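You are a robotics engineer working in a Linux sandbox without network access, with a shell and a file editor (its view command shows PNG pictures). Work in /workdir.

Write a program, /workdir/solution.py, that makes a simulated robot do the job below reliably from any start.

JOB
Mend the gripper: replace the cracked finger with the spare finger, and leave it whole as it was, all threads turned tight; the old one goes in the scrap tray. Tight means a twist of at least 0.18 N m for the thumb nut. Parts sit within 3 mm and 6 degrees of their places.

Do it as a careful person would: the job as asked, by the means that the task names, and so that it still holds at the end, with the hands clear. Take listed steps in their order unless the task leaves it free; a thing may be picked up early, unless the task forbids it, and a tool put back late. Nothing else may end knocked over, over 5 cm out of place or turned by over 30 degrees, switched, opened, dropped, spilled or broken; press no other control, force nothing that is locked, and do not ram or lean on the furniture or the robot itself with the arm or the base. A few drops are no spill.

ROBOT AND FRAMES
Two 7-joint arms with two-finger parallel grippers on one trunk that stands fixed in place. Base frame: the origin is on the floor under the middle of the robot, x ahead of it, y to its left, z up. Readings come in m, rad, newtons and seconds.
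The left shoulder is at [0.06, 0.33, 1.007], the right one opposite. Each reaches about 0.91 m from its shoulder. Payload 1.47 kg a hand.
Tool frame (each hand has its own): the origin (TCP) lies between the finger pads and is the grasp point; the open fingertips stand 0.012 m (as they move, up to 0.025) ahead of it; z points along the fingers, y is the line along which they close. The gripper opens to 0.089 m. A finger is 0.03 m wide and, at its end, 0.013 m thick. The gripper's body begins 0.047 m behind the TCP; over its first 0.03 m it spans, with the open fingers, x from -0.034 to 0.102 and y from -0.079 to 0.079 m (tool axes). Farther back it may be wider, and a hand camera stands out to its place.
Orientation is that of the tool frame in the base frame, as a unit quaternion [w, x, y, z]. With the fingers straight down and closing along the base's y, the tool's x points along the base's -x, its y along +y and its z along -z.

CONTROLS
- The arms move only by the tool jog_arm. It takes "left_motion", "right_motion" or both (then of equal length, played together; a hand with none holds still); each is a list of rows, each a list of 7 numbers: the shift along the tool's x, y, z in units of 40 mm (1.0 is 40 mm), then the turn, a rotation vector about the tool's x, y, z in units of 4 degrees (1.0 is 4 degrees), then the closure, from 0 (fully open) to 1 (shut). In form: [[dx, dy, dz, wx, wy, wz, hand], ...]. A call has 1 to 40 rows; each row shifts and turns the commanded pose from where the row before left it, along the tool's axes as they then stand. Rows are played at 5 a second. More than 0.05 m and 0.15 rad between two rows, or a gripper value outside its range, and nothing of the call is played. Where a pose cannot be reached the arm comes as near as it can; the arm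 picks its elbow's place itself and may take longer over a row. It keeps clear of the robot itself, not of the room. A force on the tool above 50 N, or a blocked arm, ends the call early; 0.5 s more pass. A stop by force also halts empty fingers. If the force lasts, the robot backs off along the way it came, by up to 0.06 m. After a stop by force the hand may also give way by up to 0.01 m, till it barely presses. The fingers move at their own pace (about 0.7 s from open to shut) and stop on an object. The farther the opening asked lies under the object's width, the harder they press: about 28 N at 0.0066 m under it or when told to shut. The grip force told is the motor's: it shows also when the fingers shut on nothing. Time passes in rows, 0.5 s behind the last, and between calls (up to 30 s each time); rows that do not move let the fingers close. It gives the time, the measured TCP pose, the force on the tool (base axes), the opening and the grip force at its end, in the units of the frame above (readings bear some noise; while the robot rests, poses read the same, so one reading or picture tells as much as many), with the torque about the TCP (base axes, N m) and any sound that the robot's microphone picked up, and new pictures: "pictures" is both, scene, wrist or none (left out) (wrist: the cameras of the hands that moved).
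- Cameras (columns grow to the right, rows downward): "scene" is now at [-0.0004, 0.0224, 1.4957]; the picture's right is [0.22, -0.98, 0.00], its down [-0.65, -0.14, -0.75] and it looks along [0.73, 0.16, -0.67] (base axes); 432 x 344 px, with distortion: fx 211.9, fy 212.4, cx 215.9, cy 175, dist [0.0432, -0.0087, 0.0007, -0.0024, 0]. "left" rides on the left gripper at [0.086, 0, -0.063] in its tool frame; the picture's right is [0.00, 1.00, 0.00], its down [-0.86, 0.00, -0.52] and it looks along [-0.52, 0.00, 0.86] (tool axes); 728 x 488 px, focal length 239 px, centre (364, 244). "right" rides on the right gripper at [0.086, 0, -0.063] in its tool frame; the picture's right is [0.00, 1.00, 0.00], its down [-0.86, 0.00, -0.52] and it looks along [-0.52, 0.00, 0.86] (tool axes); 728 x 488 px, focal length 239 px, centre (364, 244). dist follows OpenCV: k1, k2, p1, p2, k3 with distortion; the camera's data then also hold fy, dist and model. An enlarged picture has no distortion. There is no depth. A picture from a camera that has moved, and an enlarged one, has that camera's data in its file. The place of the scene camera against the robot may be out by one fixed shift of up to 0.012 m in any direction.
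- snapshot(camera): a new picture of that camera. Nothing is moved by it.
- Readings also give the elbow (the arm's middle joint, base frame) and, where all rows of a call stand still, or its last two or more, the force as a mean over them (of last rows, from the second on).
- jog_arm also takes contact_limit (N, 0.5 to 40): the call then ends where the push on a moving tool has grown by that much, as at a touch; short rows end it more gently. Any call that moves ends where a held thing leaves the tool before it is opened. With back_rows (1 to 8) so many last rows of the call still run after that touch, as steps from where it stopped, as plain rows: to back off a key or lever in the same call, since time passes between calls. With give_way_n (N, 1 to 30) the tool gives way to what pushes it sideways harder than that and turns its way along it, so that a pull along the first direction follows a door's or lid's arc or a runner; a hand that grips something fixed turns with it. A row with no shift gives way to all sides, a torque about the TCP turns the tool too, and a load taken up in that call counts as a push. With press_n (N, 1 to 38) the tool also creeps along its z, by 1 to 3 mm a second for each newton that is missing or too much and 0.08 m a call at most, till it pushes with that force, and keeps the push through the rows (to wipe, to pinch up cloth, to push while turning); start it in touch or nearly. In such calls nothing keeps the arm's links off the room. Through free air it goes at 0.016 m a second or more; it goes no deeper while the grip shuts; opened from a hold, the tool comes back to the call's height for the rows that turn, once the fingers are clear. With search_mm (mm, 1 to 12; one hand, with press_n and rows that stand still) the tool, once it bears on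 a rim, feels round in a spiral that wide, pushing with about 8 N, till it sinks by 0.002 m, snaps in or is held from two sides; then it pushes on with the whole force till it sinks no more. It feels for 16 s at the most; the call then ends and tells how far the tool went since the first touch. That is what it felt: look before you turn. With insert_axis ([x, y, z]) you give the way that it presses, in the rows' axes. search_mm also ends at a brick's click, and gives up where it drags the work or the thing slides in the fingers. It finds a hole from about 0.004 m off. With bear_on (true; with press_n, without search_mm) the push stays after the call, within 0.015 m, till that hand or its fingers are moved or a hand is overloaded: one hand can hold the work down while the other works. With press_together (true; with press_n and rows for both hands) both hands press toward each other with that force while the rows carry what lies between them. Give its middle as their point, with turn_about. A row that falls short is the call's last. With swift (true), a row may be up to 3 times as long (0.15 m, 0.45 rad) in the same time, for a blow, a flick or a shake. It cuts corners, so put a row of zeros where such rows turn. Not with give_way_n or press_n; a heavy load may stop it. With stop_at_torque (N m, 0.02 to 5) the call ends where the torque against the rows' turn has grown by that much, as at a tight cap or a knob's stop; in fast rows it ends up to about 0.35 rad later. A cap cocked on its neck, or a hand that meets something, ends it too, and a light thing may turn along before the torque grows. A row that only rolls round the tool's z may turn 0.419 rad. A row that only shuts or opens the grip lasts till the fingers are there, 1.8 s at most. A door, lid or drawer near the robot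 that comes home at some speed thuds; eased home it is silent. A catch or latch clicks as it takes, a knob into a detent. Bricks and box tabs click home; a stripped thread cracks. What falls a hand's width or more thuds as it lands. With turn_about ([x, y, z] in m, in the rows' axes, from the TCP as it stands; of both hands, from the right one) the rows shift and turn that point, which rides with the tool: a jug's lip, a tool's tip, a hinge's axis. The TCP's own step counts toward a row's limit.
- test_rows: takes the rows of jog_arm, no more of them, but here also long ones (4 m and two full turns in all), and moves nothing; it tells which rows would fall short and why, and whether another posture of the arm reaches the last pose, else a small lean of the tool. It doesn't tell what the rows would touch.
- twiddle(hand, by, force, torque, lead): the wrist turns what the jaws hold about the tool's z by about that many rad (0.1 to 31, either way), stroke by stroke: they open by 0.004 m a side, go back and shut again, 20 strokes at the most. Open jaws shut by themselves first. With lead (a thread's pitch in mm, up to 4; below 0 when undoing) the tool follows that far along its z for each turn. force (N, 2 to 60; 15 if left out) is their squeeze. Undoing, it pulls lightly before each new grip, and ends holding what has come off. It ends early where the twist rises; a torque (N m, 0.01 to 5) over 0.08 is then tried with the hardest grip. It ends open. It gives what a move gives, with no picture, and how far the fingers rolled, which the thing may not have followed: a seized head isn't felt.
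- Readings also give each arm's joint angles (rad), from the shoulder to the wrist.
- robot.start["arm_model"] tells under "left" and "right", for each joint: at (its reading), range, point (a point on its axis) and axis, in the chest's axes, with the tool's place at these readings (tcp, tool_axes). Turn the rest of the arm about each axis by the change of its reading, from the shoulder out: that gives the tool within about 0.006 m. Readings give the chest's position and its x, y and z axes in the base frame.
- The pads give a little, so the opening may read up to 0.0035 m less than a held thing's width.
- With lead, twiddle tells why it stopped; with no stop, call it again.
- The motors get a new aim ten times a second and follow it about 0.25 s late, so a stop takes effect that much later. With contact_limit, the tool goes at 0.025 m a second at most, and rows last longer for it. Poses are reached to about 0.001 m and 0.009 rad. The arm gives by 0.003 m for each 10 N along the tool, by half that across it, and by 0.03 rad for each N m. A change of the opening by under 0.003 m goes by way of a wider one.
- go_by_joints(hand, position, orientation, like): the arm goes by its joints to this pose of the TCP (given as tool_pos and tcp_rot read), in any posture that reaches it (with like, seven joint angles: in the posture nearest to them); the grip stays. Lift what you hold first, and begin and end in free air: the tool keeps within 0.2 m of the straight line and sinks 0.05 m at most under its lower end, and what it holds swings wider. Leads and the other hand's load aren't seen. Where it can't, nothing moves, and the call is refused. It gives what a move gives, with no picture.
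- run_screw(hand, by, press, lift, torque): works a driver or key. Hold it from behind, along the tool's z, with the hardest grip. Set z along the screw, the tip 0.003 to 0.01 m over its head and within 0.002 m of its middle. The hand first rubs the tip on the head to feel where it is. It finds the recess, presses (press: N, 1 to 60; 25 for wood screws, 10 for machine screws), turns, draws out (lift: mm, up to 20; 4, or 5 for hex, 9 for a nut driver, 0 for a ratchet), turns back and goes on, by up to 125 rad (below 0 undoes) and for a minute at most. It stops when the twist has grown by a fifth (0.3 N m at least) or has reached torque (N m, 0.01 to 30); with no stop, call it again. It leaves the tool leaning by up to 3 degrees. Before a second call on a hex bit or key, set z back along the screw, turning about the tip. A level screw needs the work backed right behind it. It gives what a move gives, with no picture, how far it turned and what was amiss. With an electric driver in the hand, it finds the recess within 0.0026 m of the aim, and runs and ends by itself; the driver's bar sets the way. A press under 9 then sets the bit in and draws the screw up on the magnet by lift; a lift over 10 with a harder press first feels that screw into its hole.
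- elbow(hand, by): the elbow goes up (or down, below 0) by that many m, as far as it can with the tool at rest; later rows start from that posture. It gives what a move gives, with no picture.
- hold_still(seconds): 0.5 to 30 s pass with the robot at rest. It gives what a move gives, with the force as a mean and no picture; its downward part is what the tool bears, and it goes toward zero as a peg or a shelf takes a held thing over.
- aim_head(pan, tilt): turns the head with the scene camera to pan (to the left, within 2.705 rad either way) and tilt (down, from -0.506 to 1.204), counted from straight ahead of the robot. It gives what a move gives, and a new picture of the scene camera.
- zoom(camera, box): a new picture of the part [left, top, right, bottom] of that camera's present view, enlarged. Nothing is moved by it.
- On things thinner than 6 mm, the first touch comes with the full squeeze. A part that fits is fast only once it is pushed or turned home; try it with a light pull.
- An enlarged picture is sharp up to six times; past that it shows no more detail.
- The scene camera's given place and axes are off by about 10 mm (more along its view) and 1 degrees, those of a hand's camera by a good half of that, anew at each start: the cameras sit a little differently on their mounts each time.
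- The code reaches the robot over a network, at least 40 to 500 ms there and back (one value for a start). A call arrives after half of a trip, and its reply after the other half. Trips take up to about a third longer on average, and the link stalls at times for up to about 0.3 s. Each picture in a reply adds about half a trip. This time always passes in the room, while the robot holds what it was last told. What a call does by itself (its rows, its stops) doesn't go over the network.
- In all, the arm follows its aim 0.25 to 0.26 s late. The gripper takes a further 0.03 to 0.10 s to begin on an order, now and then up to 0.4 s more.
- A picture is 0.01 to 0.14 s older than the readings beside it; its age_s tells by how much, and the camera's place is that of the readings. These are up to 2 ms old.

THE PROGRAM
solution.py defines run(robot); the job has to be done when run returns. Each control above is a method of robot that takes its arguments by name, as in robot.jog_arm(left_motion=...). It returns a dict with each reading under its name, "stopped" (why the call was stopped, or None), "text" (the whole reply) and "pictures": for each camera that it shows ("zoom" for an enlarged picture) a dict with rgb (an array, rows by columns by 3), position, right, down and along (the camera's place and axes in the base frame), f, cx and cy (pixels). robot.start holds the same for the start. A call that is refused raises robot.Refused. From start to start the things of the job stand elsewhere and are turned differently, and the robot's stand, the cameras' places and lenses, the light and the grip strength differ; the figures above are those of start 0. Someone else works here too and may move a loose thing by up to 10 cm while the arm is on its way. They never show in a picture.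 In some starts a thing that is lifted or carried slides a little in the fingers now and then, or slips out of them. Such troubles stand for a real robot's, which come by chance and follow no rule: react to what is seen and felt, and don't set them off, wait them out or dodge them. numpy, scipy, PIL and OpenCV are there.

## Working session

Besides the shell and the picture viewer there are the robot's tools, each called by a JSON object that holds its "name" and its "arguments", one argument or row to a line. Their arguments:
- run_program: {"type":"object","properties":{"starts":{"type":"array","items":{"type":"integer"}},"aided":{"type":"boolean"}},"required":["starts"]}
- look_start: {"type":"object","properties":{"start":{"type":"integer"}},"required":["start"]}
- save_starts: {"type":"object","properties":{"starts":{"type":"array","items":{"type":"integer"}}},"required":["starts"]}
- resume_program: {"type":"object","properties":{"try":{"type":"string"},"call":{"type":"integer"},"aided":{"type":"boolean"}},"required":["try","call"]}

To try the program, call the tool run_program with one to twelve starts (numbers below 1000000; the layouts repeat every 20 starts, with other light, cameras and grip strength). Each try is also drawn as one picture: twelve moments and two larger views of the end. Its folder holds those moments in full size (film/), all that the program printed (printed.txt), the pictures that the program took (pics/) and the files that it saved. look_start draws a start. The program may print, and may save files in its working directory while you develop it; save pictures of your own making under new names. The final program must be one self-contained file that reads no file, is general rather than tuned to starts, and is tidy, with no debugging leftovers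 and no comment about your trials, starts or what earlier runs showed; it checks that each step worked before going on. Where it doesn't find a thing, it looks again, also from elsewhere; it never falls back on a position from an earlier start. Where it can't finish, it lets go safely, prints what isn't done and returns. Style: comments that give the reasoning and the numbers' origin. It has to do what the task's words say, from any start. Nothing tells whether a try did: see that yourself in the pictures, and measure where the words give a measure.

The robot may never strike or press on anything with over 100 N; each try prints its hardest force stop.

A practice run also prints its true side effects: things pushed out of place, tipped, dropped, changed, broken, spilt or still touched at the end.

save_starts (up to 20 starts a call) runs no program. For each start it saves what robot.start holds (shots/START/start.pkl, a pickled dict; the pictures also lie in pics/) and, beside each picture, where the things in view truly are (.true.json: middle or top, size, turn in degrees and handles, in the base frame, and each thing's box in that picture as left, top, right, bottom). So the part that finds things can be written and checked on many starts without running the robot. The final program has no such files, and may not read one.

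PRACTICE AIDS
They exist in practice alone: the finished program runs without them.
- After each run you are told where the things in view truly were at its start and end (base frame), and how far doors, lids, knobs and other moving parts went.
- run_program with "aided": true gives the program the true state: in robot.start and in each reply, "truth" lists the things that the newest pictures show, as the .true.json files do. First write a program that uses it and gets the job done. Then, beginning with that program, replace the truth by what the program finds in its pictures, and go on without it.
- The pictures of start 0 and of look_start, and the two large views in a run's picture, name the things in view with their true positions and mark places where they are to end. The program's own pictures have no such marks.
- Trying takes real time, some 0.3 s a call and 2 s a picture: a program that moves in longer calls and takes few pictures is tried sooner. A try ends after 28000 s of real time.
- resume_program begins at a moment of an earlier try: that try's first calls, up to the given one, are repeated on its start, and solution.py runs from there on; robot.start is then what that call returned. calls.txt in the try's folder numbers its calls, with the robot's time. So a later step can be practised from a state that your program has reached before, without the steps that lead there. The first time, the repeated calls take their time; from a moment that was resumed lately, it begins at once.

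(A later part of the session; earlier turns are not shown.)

```bash
cd /workdir; for d in runs/032_*; do echo $d; grep -E 'DROP|RESULT' $d/log.txt | cut -c1-5,13-130 | sed 's/  */ /g'; done; grep -n "50 N\|above 50\|over 50\|too high" runs/032_start100/log.txt | cut -c1-250;  python3 summ.py runs/032_start100 runs/032_start105 | cut -c1-1800
```

```text
runs/032_start100
[ 72 DROP cracked finger [ -7.1 101.1 95.9] y17.1 t0.1
[142 RESULT ok cracked finger [-22.5 97.4 5.7] y54.4 t5.1 72 70
[150 RESULT slipped the cracked finger slipped out
[164 DROP cracked finger [-18.8 20.1 88.6] y-5.5 t0.4
[229 RESULT ok cracked finger [-6.1 41.8 8.2] y-12.6 t6.1 164 65
[236 DROP spare finger [-18.7 -38.7 60.3] y13.7 t0.4
[245 RESULT ok spare finger [-17. -36.8 8.3] y1.4 t5.1 236 9
[252 DROP cracked finger [ 41.4 207.8 37.9] y5.6 t0.3
[269 RESULT ok cracked finger [ 43.9 204.4 -0. ] y-1.4 t0.0 252 17
runs/032_start102
[101 DROP cracked finger [ -1.5 106.6 95.3] y-0.0 t0.2
[110 RESULT ok cracked finger [ 13.8 143.8 -0. ] y-6.3 t0.1 101 9
[118 RESULT slipped the cracked finger slipped out
[142 RESULT FAIL no pick [ 2.7 197.9 0.9] y-2.6 t0.3
[150 DROP spare finger [-14.5 -23.2 85.4] y-11.7 t0.3
[165 RESULT ok spare finger [ -57.2 -121. 0.6] y-68.4 t0.7 150 15
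[174 DROP spare finger [-15.1 -17.5 84.3] y13.6 t0.3
[207 RESULT ok spare finger [ 16.4 -122.5 -4.4] y-14.9 t2.9 174 33
runs/032_start105
[ 76 DROP cracked finger [-9.5 67.6 95.3] y-16.0 t0.3
[199 RESULT ok cracked finger [-66.6 107.7 22.8] y18.6 t14.2 76 123
[206 DROP cracked finger [-27.3 42.4 95.8] y28.6 t0.3
[276 RESULT ok cracked finger [-48.8 83.9 -0.1] y28.8 t0.1 206 70
[289 DROP spare finger [ -9. -27.8 84.7] y19.6 t0.5
[417 RESULT ok spare finger [ 6.9 -65.9 -0.5] y2.2 t0.1 289 128
[427 DROP cracked finger [ 0.7 26.2 94.6] y10.4 t0.3
[449 RESULT FAIL the cracked finger lies where no hand can get at it [ 9. 47.3 13. ] y-16.1 t90.7
[456 DROP spare finger [-10.1 -5.7 86. ] y-10.7 t0.5
[499 RESULT ok spare finger [-37.5 15.8 0.5] y29.8 t0.4 456 43
runs/032_start107
[ 78 DROP cracked finger [-18.4 79.4 92.7] y-6.5 t0.2
[104 RESULT ok cracked finger [-48.6 126.5 4.2] y-40.8 t0.0 78 26
[110 DROP cracked finger [-14.9 86.3 92.6] y11.1 t0.3
[139 RESULT ok cracked finger [-47.4 182.8 4.5] y63.4 t0.1 110 29
[145 DROP spare finger [ 8.5 -7.1 83.8] y12.3 t0.2
[171 RESULT ok spare finger [ 80.6 -88.2 0.5] y-17.5 t0.1 145 26
[180 DROP cracked finger [ 5. 75. 91.6] y-7.3 t0.3
[209 RESULT ok cracked finger [-35.8 147.4 25.8] y25.3 t16.4 180 29
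[215 DROP cracked finger [-10.2 35.2 92.5] y-1.6 t0.4
[265 RESULT ok cracked finger [ 1.2 38.5 8.4] y22.1 t5.4 215 50
runs/032_start115
[103 DROP cracked finger [-5.9 32.9 97.1] y8.0 t0.5
[599 RESULT FAIL the cracked finger could not be put on the bench [-81. 25.5 26.6] y-153.1 t89.2
[608 DROP spare finger [-9.9 -3.1 87. ] y-4.4 t0.4
[637 RESULT ok spare finger [-55.8 -39.5 26.4] y-26.9 t15.6 608 29
[644 DROP spare finger [ -0.6 -28.3 83.4] y-12.6 t0.1
[670 RESULT ok spare finger [-65.2 -93.8 -0.4] y86.2 t0.2 644 26
[676 DROP spare finger [-16.4 -19.2 83.3] y-10.4 t0.4
[817 RESULT ok spare finger [-43.6 -8.9 58.9] y44.7 t89.9 676 141
[826 DROP spare finger [-18.1 -9.4 84.8] y-15.8 t0.4
[857 RESULT ok spare finger [-23.9 -35.5 41. ] y10.4 t24.5 826 31
runs/032_start116
[ 74 DROP cracked finger [ 2.7 99.1 97.7] y1.5 t0.1
[ 91 RESULT ok cracked finger [ 6.2 143.3 -0.2] y24.2 t0.1 74 17
[ 98 DROP cracked finger [ 37.9 227.3 39.1] y9.3 t0.3
[139 RESULT ok cracked finger [ 45. 205.4 12.9] y17.4 t90.1 98 41
[147 RESULT slipped the cracked finger slipped out
[161 DROP cracked finger [ 33.5 242.7 37. ] y14.7 t0.1
[202 RESULT ok cracked finger [ 36.5 273.6 7.7] y16.6 t87.6 161 41
[210 DROP spare finger [-16.2 -32. 55.7] y-3.2 t0.4
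[236 RESULT ok spare finger [ -8.2 -47.8 11.7] y5.6 t7.8 210 26
117:[ 92  324.6]   jog r ri=12 pr=6 [-66.8  28.1  35.9] y90.0 t180.0 F [0 0 0] w 2.5 q [ 0.5  1.   0.4  1.2 -0.3  1.1 -0.7] stopped in row 7 (right hand): the force on the tool passed its limit at 50 N (the readings are from after the stop) stops so 
118:[ 93  325.7]   jog r ri=2 [-66.5  29.7  62.2] y90.0 t179.9 F [0 0 0] w 2.5 q [ 0.5  0.9  0.4  1.2 -0.3  1.1 -0.7]  stops so far: 1, the hardest at 50 N
119:[ 94  327.1]   jog r ri=2 [-66.4  29.7  62.4] y90.0 t179.9 F [0 0 0] w 60.0 q [ 0.5  0.9  0.4  1.2 -0.3  1.1 -0.7]  stops so far: 1, the hardest at 50 N
122:[ 97  337.7]   jog r ri=31 [-278.9 -455.2  306.4] y-11.9 t179.8 F [0 0 0] w 60.0 q [-0.2 -0.5 -0.   2.3 -0.   1.4  0. ]  stops so far: 1, the hardest at 50 N
123:[ 98  338.6]   go_ r [-279.6 -453.7  307.5] y-11.7 t179.9 F [ 1  0 -1] w 60.0 q [-0.2 -0.5 -0.   2.3 -0.   1.4  0. ]  stops so far: 1, the hardest at 50 N
124:[ 99  343.3]   jog l le=20 [-45.2  76.7 170.4] y-19.3 t174.3 F [0 0 0] w 60.0 q [ 0.1  0.4  0.3  1.8 -0.1  0.9  0.1]  stops so far: 1, the hardest at 50 N
130:[103  350.8]   jog l le=20 [-275.7  326.2  306.9] y11.4 t179.7 F [ 0 -1  0] w 60.0 q [-0.2 -0.5 -0.   2.3 -0.   1.4  0. ]  stops so far: 1, the hardest at 50 N
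131:[104  351.7]   go_ l [-275.1  327.1  306.8] y11.4 t179.7 F [0 0 0] w 60.0 q [-0.2 -0.5 -0.   2.3 -0.   1.4  0. ]  stops so far: 1, the hardest at 50 N
132:[105  353.2]   jog r ri=2 [-279.6 -453.9  307.5] y-11.7 t179.8 F [0 1 0] w 1.9 q [-0.2 -0.5 -0.   2.3 -0.   1.4  0. ]  stops so far: 1, the hardest at 50 N
133:[106  360.0]   jog r ri=31 [-68.   30.4  59.1] y89.8 t179.5 F [1 0 1] w 1.9 q [ 0.5  1.   0.4  1.1 -0.3  1.1 -0.7]  stops so far: 1, the hardest at 50 N
135:[108  363.4]   jog r ri=12 co=6 [-67.6  31.2  40.5] y90.3 t179.7 F [0 0 0] w 1.9 q [ 0.5  1.   0.4  1.2 -0.3  1.1 -0.7]  stops so far: 1, the hardest at 50 N
136:[109  366.7]   jog r ri=13 pr=6 [-66.9   3.9  36.5] y90.5 t179.4 F [-1  3  6] w 1.8 q [ 0.4  0.9  0.4  1.3 -0.3  1.  -0.8]  stops so far: 1, the hardest at 50 N
138:[110  367.8]   jog r ri=2 [-66.5  -0.3  59.1] y90.2 t179.7 F [0 0 2] w 1.9 q [ 0.4  0.9  0.4  1.3 -0.3  1.  -0.8]  stops so far: 1, the hardest at 50 N
140:[111  369.2]   jog r ri=2 [-69.4   0.9  58.8] y90.0 t179.8 F [-4  1 -2] w 60.1 q [ 0.4  0.9  0.4  1.3 -0.3  1.  -0.8]  stops so far: 1, the hardest at 50 N
146:[114  379.8]   jog r ri=29 [-276.  -454.7  305.1] y-11.4 t179.5 F [0 0 0] w 59.3 q [-0.2 -0.5  0.   2.3  0.   1.4  0. ]  stops so far: 1, the hardest at 50 N
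147:[115  380.7]   go_ r [-278.6 -453.3  307.5] y-11.5 t179.8 F [ 0  0 -1] w 59.3 q [-0.2 -0.5  0.   2.3  0.   1.4  0. ]  stops so far: 1, the hardest at 50 N
148:[116  382.2]   jog l le=2 [-276.2  326.   307.3] y11.4 t179.7 F [0 0 0] w 1.2 q [-0.2 -0.5 -0.   2.3 -0.   1.4  0. ]  stops so far: 1, the hardest at 50 N
149:[117  387.9]   jog l le=25 [-69.1  10.4  63.8] y0.1 t179.6 F [0 0 1] w 1.2 q [ 0.2  0.6  0.3  1.7 -0.2  0.8  0.6]  stops so far: 1, the hardest at 50 N
151:[119  391.8]   jog l le=15 co=6 [-68.2  10.3  35.8] y-0.3 t179.9 F [0 0 0] w 1.2 q [ 0.2  0.6  0.2  1.7 -0.2  0.8  0.6]  stops so far: 1, the hardest at 50 N
152:[120  394.9]   jog l le=12 pr=6 [-89.2 -10.7  36.4] y-0.3 t179.9 F [2 1 7] w 1.2 q [ 0.3  0.6  0.3  1.8 -0.2  0.8  0.6]  stops so far: 1, the hardest at 50 N
153:[121  396.0]   jog l le=2 [-90.2 -10.9  59.5] y-0.3 t179.8 F [0 1 0] w 1.2 q [ 0.3  0.6  0.3  1.8 -0.2  0.8  0.6]  stops so far: 1, the hardest at 50 N
154:[122  397.4]   jog l le=2 [-89.9 -11.   59.8] y-0.3 t179.8 F [0 0 0] w 59.7 q [ 0.3  0.6  0.3  1.8 -0.2  0.8  0.6]  stops so far: 1, the hardest at 50 N
159:[126  401.1]   jog l le=2 [-89.9 -11.   59.8] y-0.3 t179.8 F [ 0 -1  0] w 41.3 q [ 0.3  0.6  0.3  1.8 -0.2  0.8  0.6]  stops so far: 1, the hardest at 50 N
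160:[127  405.8]   jog l le=20 [-86.   -3.6  80.3] y-125.7 t179.6 F [0 0 0] w 41.3 q [-0.1  0.6  0.7  1.7 -0.5  0.9 -1.4]  stops so far: 1, the hardest at 50 N
163:[129  412.4]   jog l le=28 co=6 [-86.5  -7.2  28.4] y-125.5 t179.9 F [0 0 0] w 41.3 q [-0.   0.7  0.6  1.8 -0.5  0.8 -1.4]  stops so far: 1, the hardest at 50 N
164:[130  413.7]   jog l le=2 [-86.5  -7.1  28.6] y-125.5 t179.8 F [0 0 0] w 25.9 q [-0.   0.7  0.6  1.8 -0.5  0.8 -1.4]  stops so far: 1, the hardest at 50 N
165:[131  417.8]   jog l le=17 co=6 [-109.2  -27.2   31.1] y-125.5 t179.9 F [ 0 -1  0] w 25.9 q [-0.   0.7  0.6  1.8 -0.6  0.8 -1.3]  stops so far: 1, the hardest at 50 N
166:[132  419.5]   jog l le=5 co=6 [-109.6  -27.6   38.4] y-125.5 t179.7 F [ 0  0 -1] w 25.9 q [-0.   0.7  0.7  1.8 -0.5  0.8 -1.3]  stops so far: 1, the hardest at 50 N
171:[134  428.5]   jog l le=37 [ -65.6 -138.5   62.7] y94.5 t179.6 F [ 0  0 -1] w 25.9 q [ 0.7  0.9 -0.1  1.2  0.   1.   2.3]  stops so far: 1, the hardest at 50 N
177:[139  434.5]   jog l le=18 co=6 [ -61.4 -138.4   31.6] y95.0 t179.9 F [-1 -1  1] w 25.9 q [ 0.7  0.9 -0.1  1.2  0.1  1.   2.3]  stops so far: 1, the hardest at 50 N
178:[140  435.8]   jog l le=2 [ -61.9 -137.6   30.1] y95.0 t179.9 F [ 0 -1  0] w 40.0 q [ 0.7  0.9 -0.1  1.2  0.1  1.   2.3]  stops so far: 1, the hardest at 50 N
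179:[141  436.8]   jog l le=2 [ -63.4 -138.7   62.6] y95.0 t179.8 F [ 0  0 -1] w 40.0 q [ 0.7  0.9 -0.1  1.2  0.1  1.   2.3]  stops so far: 1, the hardest at 50 N
185:[143  438.3]   jog l le=2 [ -63.1 -138.6   62.5] y95.1 t179.7 F [-1  0  0] w 36.0 q [ 0.7  0.9 -0.1  1.2  0.1  1.1  2.3]  stops so far: 1, the hardest at 50 N
186:[144  444.6]   jog l le=28 [ -57.  -189.3   60.5] y-85.2 t179.7 F [ 0  0 -1] w 36.0 q [ 0.5  1.1  0.4  0.9 -0.4  1.2 -0.6]  stops so far: 1, the hardest at 50 N
189:[146  449.1]   jog l le=18 co=6 [ -57.7 -192.2   25.8] y-84.6 t179.5 F [0 0 0] w 36.0 q [ 0.5  1.2  0.4  0.8 -0.4  1.2 -0.6]  stops so far: 1, the hardest at 50 N
190:[147  450.6]   jog l le=2 [ -57.6 -192.1   26. ] y-84.6 t179.5 F [-1  0  0] w 19.9 q [ 0.5  1.2  0.4  0.8 -0.4  1.2 -0.6]  stops so far: 1, the hardest at 50 N
191:[148  452.3]   jog l le=5 co=6 [ -58.9 -191.1   34.6] y-84.6 t179.5 F [ 0 -1 -2] w 19.9 q [ 0.5  1.2  0.4  0.8 -0.4  1.2 -0.6]  stops so far: 1, the hardest at 50 N
192:[149  454.6]   jog l le=26 [-40.4 -88.1  69.7] y-61.2 t179.6 F [1 0 0] w 0.2 q [ 0.3  0.9  0.4  1.3 -0.4  1.1 -0.3] stopped in row 9 (left hand): the held thing left the tool stops so far: 1, the hardest at 50 N
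195:[151  457.0]   jog l le=2 [-40.4 -88.3  69.4] y-61.3 t179.7 F [0 0 0] w 3.8 q [ 0.3  0.9  0.4  1.3 -0.4  1.1 -0.3]  stops so far: 1, the hardest at 50 N
196:[152  457.9]   jog l le=1 [-40.7 -87.2  84.3] y-61.3 t179.9 F [ 0 -1  0] w 3.8 q [ 0.3  0.8  0.4  1.3 -0.4  1.1 -0.3]  stops so far: 1, the hardest at 50 N
197:[153  459.4]   jog l le=2 [-40.  -87.6  83.9] y-61.3 t179.9 F [ 0  0 -1] w 59.1 q [ 0.3  0.8  0.4  1.3 -0.4  1.1 -0.3]  stops so far: 1, the hardest at 50 N
202:[158  463.1]   jog l le=2 [-40.  -87.6  83.9] y-61.3 t179.9 F [0 0 0] w 36.1 q [ 0.3  0.8  0.4  1.3 -0.4  1.1 -0.3]  stops so far: 1, the hardest at 50 N
203:[159  465.1]   jog l le=6 [ -46.1 -154.7   63.5] y-65.6 t179.8 F [-1  1  0] w 36.1 q [ 0.4  1.   0.4  1.  -0.4  1.2 -0.3]  stops so far: 1, the hardest at 50 N
206:[161  470.1]   jog l le=20 co=6 [ -45.8 -156.    25.5] y-65.7 t179.6 F [0 0 0] w 36.1 q [ 0.4  1.1  0.4  1.  -0.4  1.1 -0.3]  stops so far: 1, the hardest at 50 N
207:[162  471.4]   jog l le=2 [ -45.9 -156.1   25.3] y-65.8 t179.6 F [ 0  0 -1] w 20.0 q [ 0.4  1.1  0.4  1.  -0.4  1.1 -0.3]  stops so far: 1, the hardest at 50 N
208:[163  473.1]   jog l le=5 co=6 [ -47.2 -154.7   32.9] y-65.8 t179.6 F [0 0 0] w 20.0 q [ 0.4  1.1  0.4  1.  -0.4  1.1 -0.3]  stops so far: 1, the hardest at 50 N
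209:[164  476.1]   jog l le=12 [-47.5  22.9 115.6] y-5.5 t179.8 F [1 0 0] w 20.0 q [ 0.2  0.6  0.2  1.6 -0.1  1.   0.4]  stops so far: 1, the hardest at 50 N
211:[165  477.4]   jog l le=2 [-47.4  22.8 115.7] y-5.7 t179.8 F [1 1 0] w 32.2 q [ 0.2  0.6  0.2  1.6 -0.2  1.   0.4]  stops so far: 1, the hardest at 50 N
212:[166  478.9]   jog l le=2 [-47.4  22.8 115.7] y-5.7 t179.8 F [ 0  0 -1] w 0.0 q [ 0.2  0.6  0.2  1.6 -0.2  1.   0.4]  stops so far: 1, the hardest at 50 N
214:[167  480.3]   jog l le=2 [-47.4  22.8 115.7] y-5.7 t179.8 F [1 0 1] w 4.0 q [ 0.2  0.6  0.2  1.6 -0.2  1.   0.4]  stops so far: 1, the hardest at 50 N
215:[168  481.4]   jog l le=1 [-47.8  22.3 130.6] y-5.7 t179.8 F [0 0 0] w 4.0 q [ 0.2  0.5  0.2  1.6 -0.1  1.   0.4]  stops so far: 1, the hardest at 50 N
216:[169  482.8]   jog l le=2 [-47.8  22.4 130.5] y-5.7 t179.8 F [1 0 0] w 59.9 q [ 0.2  0.5  0.2  1.6 -0.1  1.   0.4]  stops so far: 1, the hardest at 50 N
223:[174  491.0]   jog l le=22 [-275.9  326.7  307.6] y11.6 t179.7 F [0 1 0] w 59.9 q [-0.2 -0.5 -0.   2.3 -0.   1.4  0. ]  stops so far: 1, the hardest at 50 N
224:[175  491.9]   go_ l [-277.1  325.5  307.1] y11.4 t179.9 F [-1  1 -1] w 59.9 q [-0.2 -0.5  0.   2.3  0.   1.4  0. ]  stops so far: 1, the hardest at 50 N
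225:[176  493.3]   jog r ri=2 [-278.5 -453.5  307.4] y-11.5 t179.8 F [ 0 -1  1] w 2.2 q [-0.2 -0.5  0.   2.3  0.   1.4  0. ]  stops so far: 1, the hardest at 50 N
226:[177  500.4]   jog r ri=32 [-73.4  40.2  95.5] y89.9 t179.8 F [0 0 1] w 2.2 q [ 0.5  0.9  0.4  1.1 -0.3  1.2 -0.7]  stops so far: 1, the hardest at 50 N
228:[179  507.2]   jog r ri=29 co=6 [-71.9  40.   42.1] y89.9 t180.0 F [ 1 -1 -1] w 2.2 q [ 0.5  1.   0.4  1.1 -0.3  1.1 -0.7]  stops so far: 1, the hardest at 50 N
229:[180  510.3]   jog r ri=12 pr=6 [-89.1  21.2  38.7] y89.8 t179.1 F [1 1 7] w 2.2 q [ 0.4  0.9  0.4  1.4 -0.4  1.  -0.7]  stops so far: 1, the hardest at 50 N
231:[181  511.3]   jog r ri=1 [-90.   19.7  57.5] y89.8 t179.4 F [0 1 1] w 2.2 q [ 0.4  0.9  0.4  1.3 -0.3  1.  -0.7]  stops so far: 1, the hardest at 50 N
233:[182  512.8]   jog r ri=2 [-91.2  17.7  57.4] y89.8 t179.5 F [ 0  0 -1] w 60.3 q [ 0.4  0.9  0.4  1.3 -0.3  1.  -0.7]  stops so far: 1, the hardest at 50 N
236:[185  523.3]   jog r ri=30 [-279.8 -451.7  308.8] y-11.7 t179.4 F [0 0 0] w 60.3 q [-0.2 -0.5  0.   2.3  0.   1.4  0. ]  stops so far: 1, the hardest at 50 N
237:[186  524.2]   go_ r [-278.4 -452.7  306.2] y-11.5 t179.8 F [1 0 0] w 60.3 q [-0.2 -0.5  0.   2.3  0.   1.4  0. ]  stops so far: 1, the hardest at 50 N
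238:[187  529.4]   jog l le=22 [-28.  20. 172.] y-23.5 t174.3 F [0 0 0] w 59.9 q [ 0.2  0.5  0.3  1.6 -0.2  1.   0.1]  stops so far: 1, the hardest at 50 N
244:[189  535.6]   jog l le=22 [-274.1  330.5  304.9] y11.3 t180.0 F [0 0 0] w 59.9 q [-0.2 -0.5 -0.   2.3 -0.   1.4  0. ]  stops so far: 1, the hardest at 50 N
246:[190  536.4]   go_ l [-276.   327.7  306.4] y11.3 t179.8 F [ 0  1 -1] w 59.9 q [-0.2 -0.5 -0.   2.3 -0.   1.4  0. ]  stops so far: 1, the hardest at 50 N
247:[191  537.9]   jog r ri=2 [-278.5 -452.7  306.1] y-11.5 t179.7 F [1 0 0] w 2.9 q [-0.2 -0.5  0.   2.3  0.   1.4  0. ]  stops so far: 1, the hardest at 50 N
248:[192  545.0]   jog r ri=31 [-60.8  28.9  82.8] y89.6 t179.9 F [0 1 0] w 2.9 q [ 0.5  0.9  0.4  1.1 -0.3  1.2 -0.8]  stops so far: 1, the hardest at 50 N
250:[194  550.5]   jog r ri=21 co=6 [-60.   29.9  46.2] y90.2 t179.8 F [ 0 -1  0] w 2.9 q [ 0.5  1.   0.4  1.1 -0.3  1.1 -0.8]  stops so far: 1, the hardest at 50 N
251:[195  554.3]   jog r ri=12 pr=6 [-90.8  30.   35.8] y90.2 t179.6 F [-1 -1  7] w 0.0 q [ 0.4  0.9  0.4  1.3 -0.3  1.  -0.7]  stops so far: 1, the hardest at 50 N
253:[196  555.4]   jog r ri=2 [-92.7  29.   39.8] y90.2 t179.9 F [1 0 1] w 1.8 q [ 0.4  0.9  0.4  1.3 -0.3  1.  -0.7] stopped in row 2 (right hand): the held thing left the tool stops so far: 1, the hardest at 50 N
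254:[197  556.8]   jog r ri=2 [-94.   29.2  36.7] y90.3 t180.0 F [-1  0  0] w 60.1 q [ 0.4  0.9  0.4  1.3 -0.3  1.  -0.7]  stops so far: 1, the hardest at 50 N
257:[200  567.3]   jog r ri=31 [-276.5 -453.3  307.3] y-11.7 t179.4 F [0 0 0] w 60.1 q [-0.2 -0.5 -0.   2.3  0.   1.4  0. ]  stops so far: 1, the hardest at 50 N
258:[201  568.4]   go_ r [-279.3 -452.4  305. ] y-11.7 t179.8 F [1 0 0] w 60.1 q [-0.2 -0.5 -0.   2.3 -0.   1.4  0. ]  stops so far: 1, the hardest at 50 N
259:[202  573.6]   jog l le=22 [-56.3  21.3 171.1] y-24.4 t174.5 F [1 0 1] w 59.9 q [ 0.2  0.4  0.3  1.7 -0.1  0.9  0.1]  stops so far: 1, the hardest at 50 N
264:[204  575.4]   jog l le=2 [-56.4  21.3 171.1] y-24.3 t174.5 F [0 0 0] w 41.8 q [ 0.2  0.4  0.3  1.7 -0.1  0.9  0.1]  stops so far: 1, the hardest at 50 N
265:[205  577.8]   jog l le=9 [-123.3   43.9   92.6] y-11.9 t179.7 F [0 0 0] w 41.8 q [ 0.2  0.4  0.3  2.  -0.1  0.8  0.3]  stops so far: 1, the hardest at 50 N
268:[207  585.6]   jog l le=34 co=6 [-121.    43.9   27.2] y-11.5 t179.7 F [0 0 0] w 41.8 q [ 0.2  0.5  0.2  2.  -0.2  0.7  0.4]  stops so far: 1, the hardest at 50 N
269:[208  586.9]   jog l le=2 [-120.9   43.9   27.5] y-11.5 t179.7 F [0 0 0] w 25.7 q [ 0.2  0.5  0.2  2.  -0.2  0.7  0.4]  stops so far: 1, the hardest at 50 N
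270:[209  589.0]   jog l le=7 co=6 [-130.9   43.3   28.2] y-11.5 t179.7 F [ 1  0 -1] w 25.7 q [ 0.2  0.5  0.2  2.  -0.2  0.6  0.4]  stops so far: 1, the hardest at 50 N
271:[210  590.6]   jog l le=5 co=6 [-132.2   43.1   37.1] y-11.5 t179.7 F [0 0 0] w 25.7 q [ 0.2  0.5  0.2  2.1 -0.2  0.7  0.4]  stops so far: 1, the hardest at 50 N
276:[212  594.9]   jog l le=14 [ -58.6 -146.3   65.5] y-61.3 t179.5 F [ 0 -1  0] w 25.7 q [ 0.4  0.9  0.4  1.1 -0.3  1.1 -0.3]  stops so far: 1, the hardest at 50 N
282:[221  600.4]   jog l le=6 [ -63.5 -145.1   43.5] y-84.7 t179.8 F [ 0  0 -1] w 25.7 q [ 0.4  1.   0.4  1.2 -0.4  1.1 -0.6]  stops so far: 1, the hardest at 50 N
288:[226  604.9]   jog l le=11 co=6 [ -63.2 -141.4   26.1] y-84.6 t179.8 F [0 0 1] w 25.7 q [ 0.4  1.   0.4  1.2 -0.4  1.  -0.6]  stops so far: 1, the hardest at 50 N
289:[227  606.2]   jog l le=2 [ -63.9 -141.6   25.3] y-84.6 t179.9 F [1 0 0] w 39.9 q [ 0.4  1.   0.4  1.2 -0.4  1.  -0.6]  stops so far: 1, the hardest at 50 N
290:[228  607.4]   jog l le=2 [ -64.8 -140.7   62.4] y-84.6 t179.8 F [1 1 0] w 39.9 q [ 0.4  0.9  0.4  1.2 -0.4  1.1 -0.6]  stops so far: 1, the hardest at 50 N
296:[230  608.9]   jog l le=2 [ -64.3 -141.    62.7] y-84.6 t179.9 F [ 0 -1  1] w 36.0 q [ 0.4  0.9  0.4  1.2 -0.4  1.1 -0.6]  stops so far: 1, the hardest at 50 N
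297:[231  610.5]   jog l le=5 [-115.3 -173.6   59.9] y-79.6 t179.9 F [0 1 1] w 36.0 q [ 0.4  0.9  0.5  1.3 -0.4  1.  -0.4]  stops so far: 1, the hardest at 50 N
300:[233  615.1]   jog l le=18 co=6 [-117.1 -173.3   26.2] y-79.1 t179.9 F [0 0 0] w 36.0 q [ 0.4  0.9  0.4  1.3 -0.4  1.  -0.4]  stops so far: 1, the hardest at 50 N
301:[234  616.4]   jog l le=2 [-117.  -173.1   26.5] y-79.1 t179.9 F [1 0 1] w 20.1 q [ 0.4  0.9  0.4  1.3 -0.4  1.  -0.4]  stops so far: 1, the hardest at 50 N
302:[235  618.0]   jog l le=5 co=6 [-116.5 -172.2   34.1] y-79.1 t179.9 F [0 0 0] w 20.1 q [ 0.4  0.9  0.4  1.3 -0.4  1.  -0.4]  stops so far: 1, the hardest at 50 N
303:[236  621.7]   jog l le=15 [-47.  -45.6  87.3] y13.7 t179.7 F [ 0  0 -1] w 20.1 q [ 0.4  0.7  0.1  1.5 -0.1  1.   0.8]  stops so far: 1, the hardest at 50 N
306:[237  623.0]   jog l le=2 [-46.9 -45.3  87. ] y13.6 t179.8 F [-1  0  0] w 32.0 q [ 0.4  0.7  0.1  1.5 -0.1  1.   0.8]  stops so far: 1, the hardest at 50 N
307:[238  624.2]   jog l le=2 [-46.9 -45.3  87. ] y13.6 t179.8 F [0 0 1] w 0.2 q [ 0.4  0.7  0.1  1.5 -0.1  1.   0.8]  stops so far: 1, the hardest at 50 N
309:[239  625.5]   jog l le=2 [-46.9 -45.3  87. ] y13.6 t179.8 F [0 1 0] w 3.9 q [ 0.4  0.7  0.1  1.5 -0.1  1.   0.8]  stops so far: 1, the hardest at 50 N
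310:[240  626.5]   jog l le=1 [-46.  -44.5 103.9] y13.6 t179.8 F [0 0 0] w 3.9 q [ 0.4  0.7  0.1  1.4 -0.1  1.   0.8]  stops so far: 1, the hardest at 50 N
311:[241  628.0]   jog l le=2 [-45.9 -44.5 103.9] y13.6 t179.8 F [-1  0  0] w 60.1 q [ 0.4  0.7  0.1  1.4 -0.1  1.   0.8]  stops so far: 1, the hardest at 50 N
318:[246  632.0]   jog l le=2 [-45.9 -44.5 103.9] y13.6 t179.8 F [0 0 0] w 36.2 q [ 0.4  0.7  0.1  1.4 -0.1  1.   0.8]  stops so far: 1, the hardest at 50 N
319:[247  635.9]   jog l le=16 [ -60.  -188.8   60.8] y-84.8 t179.7 F [0 0 0] w 36.2 q [ 0.5  1.1  0.4  0.9 -0.4  1.2 -0.6]  stops so far: 1, the hardest at 50 N
322:[249  640.5]   jog l le=18 co=6 [ -59.2 -189.2   25.8] y-84.3 t179.7 F [0 0 0] w 36.2 q [ 0.5  1.1  0.4  0.9 -0.4  1.2 -0.6]  stops so far: 1, the hardest at 50 N
323:[250  642.0]   jog l le=2 [ -59.4 -189.3   25.6] y-84.3 t179.6 F [-1  0  0] w 20.2 q [ 0.5  1.1  0.4  0.9 -0.4  1.2 -0.6]  stops so far: 1, the hardest at 50 N
324:[251  643.6]   jog l le=5 co=6 [ -59.8 -190.1   33.7] y-84.3 t179.6 F [0 0 0] w 20.2 q [ 0.5  1.1  0.4  0.9 -0.4  1.2 -0.6]  stops so far: 1, the hardest at 50 N
325:[252  649.5]   jog l le=26 [ 12.6 204.9  65. ] y5.6 t179.8 F [ 0 -1  0] w 20.2 q [ 0.   0.7  0.1  1.6 -0.1  0.9  0.3]  stops so far: 1, the hardest at 50 N
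327:[253  650.8]   jog l le=2 [ 12.6 206.   65.4] y5.7 t179.8 F [0 0 0] w 32.1 q [ 0.   0.7  0.1  1.6 -0.1  0.9  0.3]  stops so far: 1, the hardest at 50 N
328:[254  652.2]   jog l le=2 [ 12.6 206.   65.4] y5.7 t179.8 F [0 0 1] w 0.0 q [ 0.   0.7  0.1  1.6 -0.1  0.9  0.3]  stops so far: 1, the hardest at 50 N
330:[255  653.7]   jog l le=2 [ 12.6 206.   65.4] y5.7 t179.8 F [ 1  0 -1] w 4.0 q [ 0.   0.7  0.1  1.6 -0.1  0.9  0.3]  stops so far: 1, the hardest at 50 N
331:[256  655.3]   jog l le=1 [ 12.4 206.5  79.3] y5.7 t179.8 F [1 0 0] w 4.0 q [ 0.   0.6  0.1  1.6 -0.1  0.9  0.3]  stops so far: 1, the hardest at 50 N
332:[257  657.5]   jog l le=2 [ 11.7 206.5  81.2] y5.7 t179.8 F [0 0 0] w 59.6 q [ 0.   0.6  0.1  1.6 -0.1  0.9  0.3]  stops so far: 1, the hardest at 50 N
339:[262  661.7]   jog l le=2 [ 11.7 206.6  81.2] y5.7 t179.8 F [0 1 0] w 1.2 q [ 0.   0.6  0.1  1.6 -0.1  0.9  0.3]  stops so far: 1, the hardest at 50 N
340:[263  663.2]   jog l le=4 [ 41.  196.5  62.4] y0.1 t179.7 F [0 0 0] w 1.2 q [ 0.   0.8  0.1  1.4 -0.1  1.   0.2]  stops so far: 1, the hardest at 50 N
342:[265  667.0]   jog l le=14 co=6 [ 41.7 195.8  36.7] y-0.2 t179.7 F [0 1 0] w 1.2 q [ 0.   0.8  0.1  1.4 -0.1  0.9  0.2]  stops so far: 1, the hardest at 50 N
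343:[266  670.2]   jog l le=13 pr=6 [ 41.6 165.9  36.9] y-0.2 t179.9 F [-1  0  7] w 1.2 q [ 0.1  0.8  0.1  1.4 -0.1  0.9  0.2]  stops so far: 1, the hardest at 50 N
344:[267  671.3]   jog l le=2 [ 39.2 167.1  58.8] y-0.0 t179.7 F [ 0 -1  0] w 1.2 q [ 0.1  0.8  0.1  1.4 -0.1  1.   0.2]  stops so far: 1, the hardest at 50 N
345:[268  672.8]   jog l le=2 [ 39.3 167.1  58.8] y-0.0 t179.8 F [0 0 0] w 59.8 q [ 0.1  0.8  0.1  1.4 -0.1  1.   0.2]  stops so far: 1, the hardest at 50 N
349:[270  678.4]   jog l le=23 [-276.7  326.7  306.1] y11.3 t179.8 F [0 0 0] w 59.8 q [-0.2 -0.5 -0.   2.3 -0.   1.4  0. ]  stops so far: 1, the hardest at 50 N
350:[271  679.3]   go_ l [-276.6  327.2  307.1] y11.3 t179.8 F [-1 -1  0] w 59.8 q [-0.2 -0.5 -0.   2.3 -0.   1.4  0. ]  stops so far: 1, the hardest at 50 N
032_start100 271 tw-14 tw-14 tw-8. T@39(z99) P:colL P:craL DROP@72:cra RECOVER@74 none@80:cra DRAG@85 STOP@92: row 7 (right hand): the force on the tool passed its limit at 50 N (t none@96:cra DRAG@102 OFF@109 [ 0.7 2.7 -4. ] 0.006 OFF@110 [ 0.4 -4.2 -3. ] 0.011 DRAG@113 P:craL P:craL  RECOVER@150 P:craL DROP@164:cra RECOVER@166 DRAG@173 OFF@180 [ 4.  2.4 -3.4] 0.016 OFF@181 [-0.9 -1.5 -4.8] 0.017 none@184:cra DRAG@188 OFF@189 [ 2.2 3.7 -2.3] 0.0 OFF@195 [ -0.8  0.1 -10.4] 0.004  none@199:cra P:craL none@218:col P:spaL OFF@236 [-1.5 -2.9 3.1] 0.007 DROP@236:spa RECOVER@238 P:craL DROP@252:cra RECOVER@254 DRAG@261 none@264:gri | gri0.79 spa0.83 thu0.76 col0.89 cra0.61 tray0.82
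032_start105 501 none@10:spa none@12:spa tw-14 tw-14 tw-8. T@43(z99) P:colL P:craL DROP@76:cra RECOVER@78 none@89:cra DRAG@94 T@98(z65) tilt@103:cra17 DRAG@103 OFF@108 [ -0.7 -1.2 -14.2] 0.003 DRAG@147 none@150:gri  none@156:cra P:craL OFF@166 [3.7 1.8 4.2] 0.016 tilt@173:cra29 SLID@173[-11.    0.3  31.4]30 OFF@174 [-3.1 0.3 -4. ] 0.016 P:craL DROP@206:cra RECOVER@208 none@214:cra P:craL none@229:tray none@231:thu none@233:col tilt@234:cra27 SLID@234[11.8  0.9 34. ]-28 none@237:thu none@239:col T@241(z57) SLID@244[-2.  -0.4 -3.7]3 OFF@245 [ 4.1 -2.9 3.8] 0.01 tilt@248:col17 none@251:cra inspFail@251 none@256:col tilt@258:cra15 SLID@258[ -7.5   0.2 -19.4]15 tilt@264:cra15 SLID@264[ -2.3  -0.2 -20.1]15 OFF@265 [-1.7 1.5 -7.6] 0.016 none@266:tray none@270:spa SLID@271[ 0.4 -0.2 -5.1]3 T@272(z32) P:spaL P:spaL DROP@289:spa RECOVER@291 P:spaL T@302(z52) P:spaL/23 none@314:cra T@316(z59) OFF@320 [ 1.4 -4.4 11.8] 0.007 none@324:cra T@326(z59) OFF@330 [ 3.9 -1.6 10.9] 0.014 none@332:thu none@334:col none@336:cra T@338(z58) OFF@342 [1.4 1.3 8.6] 0.003 none@346:cra SLID@347[-2.   0.   1.3]5 T@348(z52) SLID@351[-3.8  0.   2.9]9 OFF@352 [ 2. -2.5 9.5] 0.01 none@355:col none@357:cra SLID@358[-1.6 -0.2  1.1]4 T@359(z50) SLID@362[-2.1 -0.1  0.9]6 OFF@363 [ 2.7 2.6 10.4] 0.008 none@367:cra OFF@369 [ 1.3 -5.9 7.5] 0.018 none@373:cra T@375(z53) OFF@379 [1.8 2.5 9.6] 0.008 none@383:cra T@384(z51) tilt@389:spa18 P:spaL tilt@391:spa18 tilt@395:spa18 OFF@396 [0.9 0.4 5.9] 0.008 none@400:cra T@402(z37) SLID@405[-2.1 -0.1  2.6]11 none@408:thu none@410:col none@412:cra P:craL P:craL DROP@427:cra RECOVER@429 none@441:cra tilt@449:cra91 DRAG@449 P:spaL DROP@456:spa RECOVER@458 none@466:spa none@475:spa P:spaL none@490:tray none@492:thu none@494:col | gri0.87 spa0.70 thu0.25 col0.17 cra0.33 tray0.
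```

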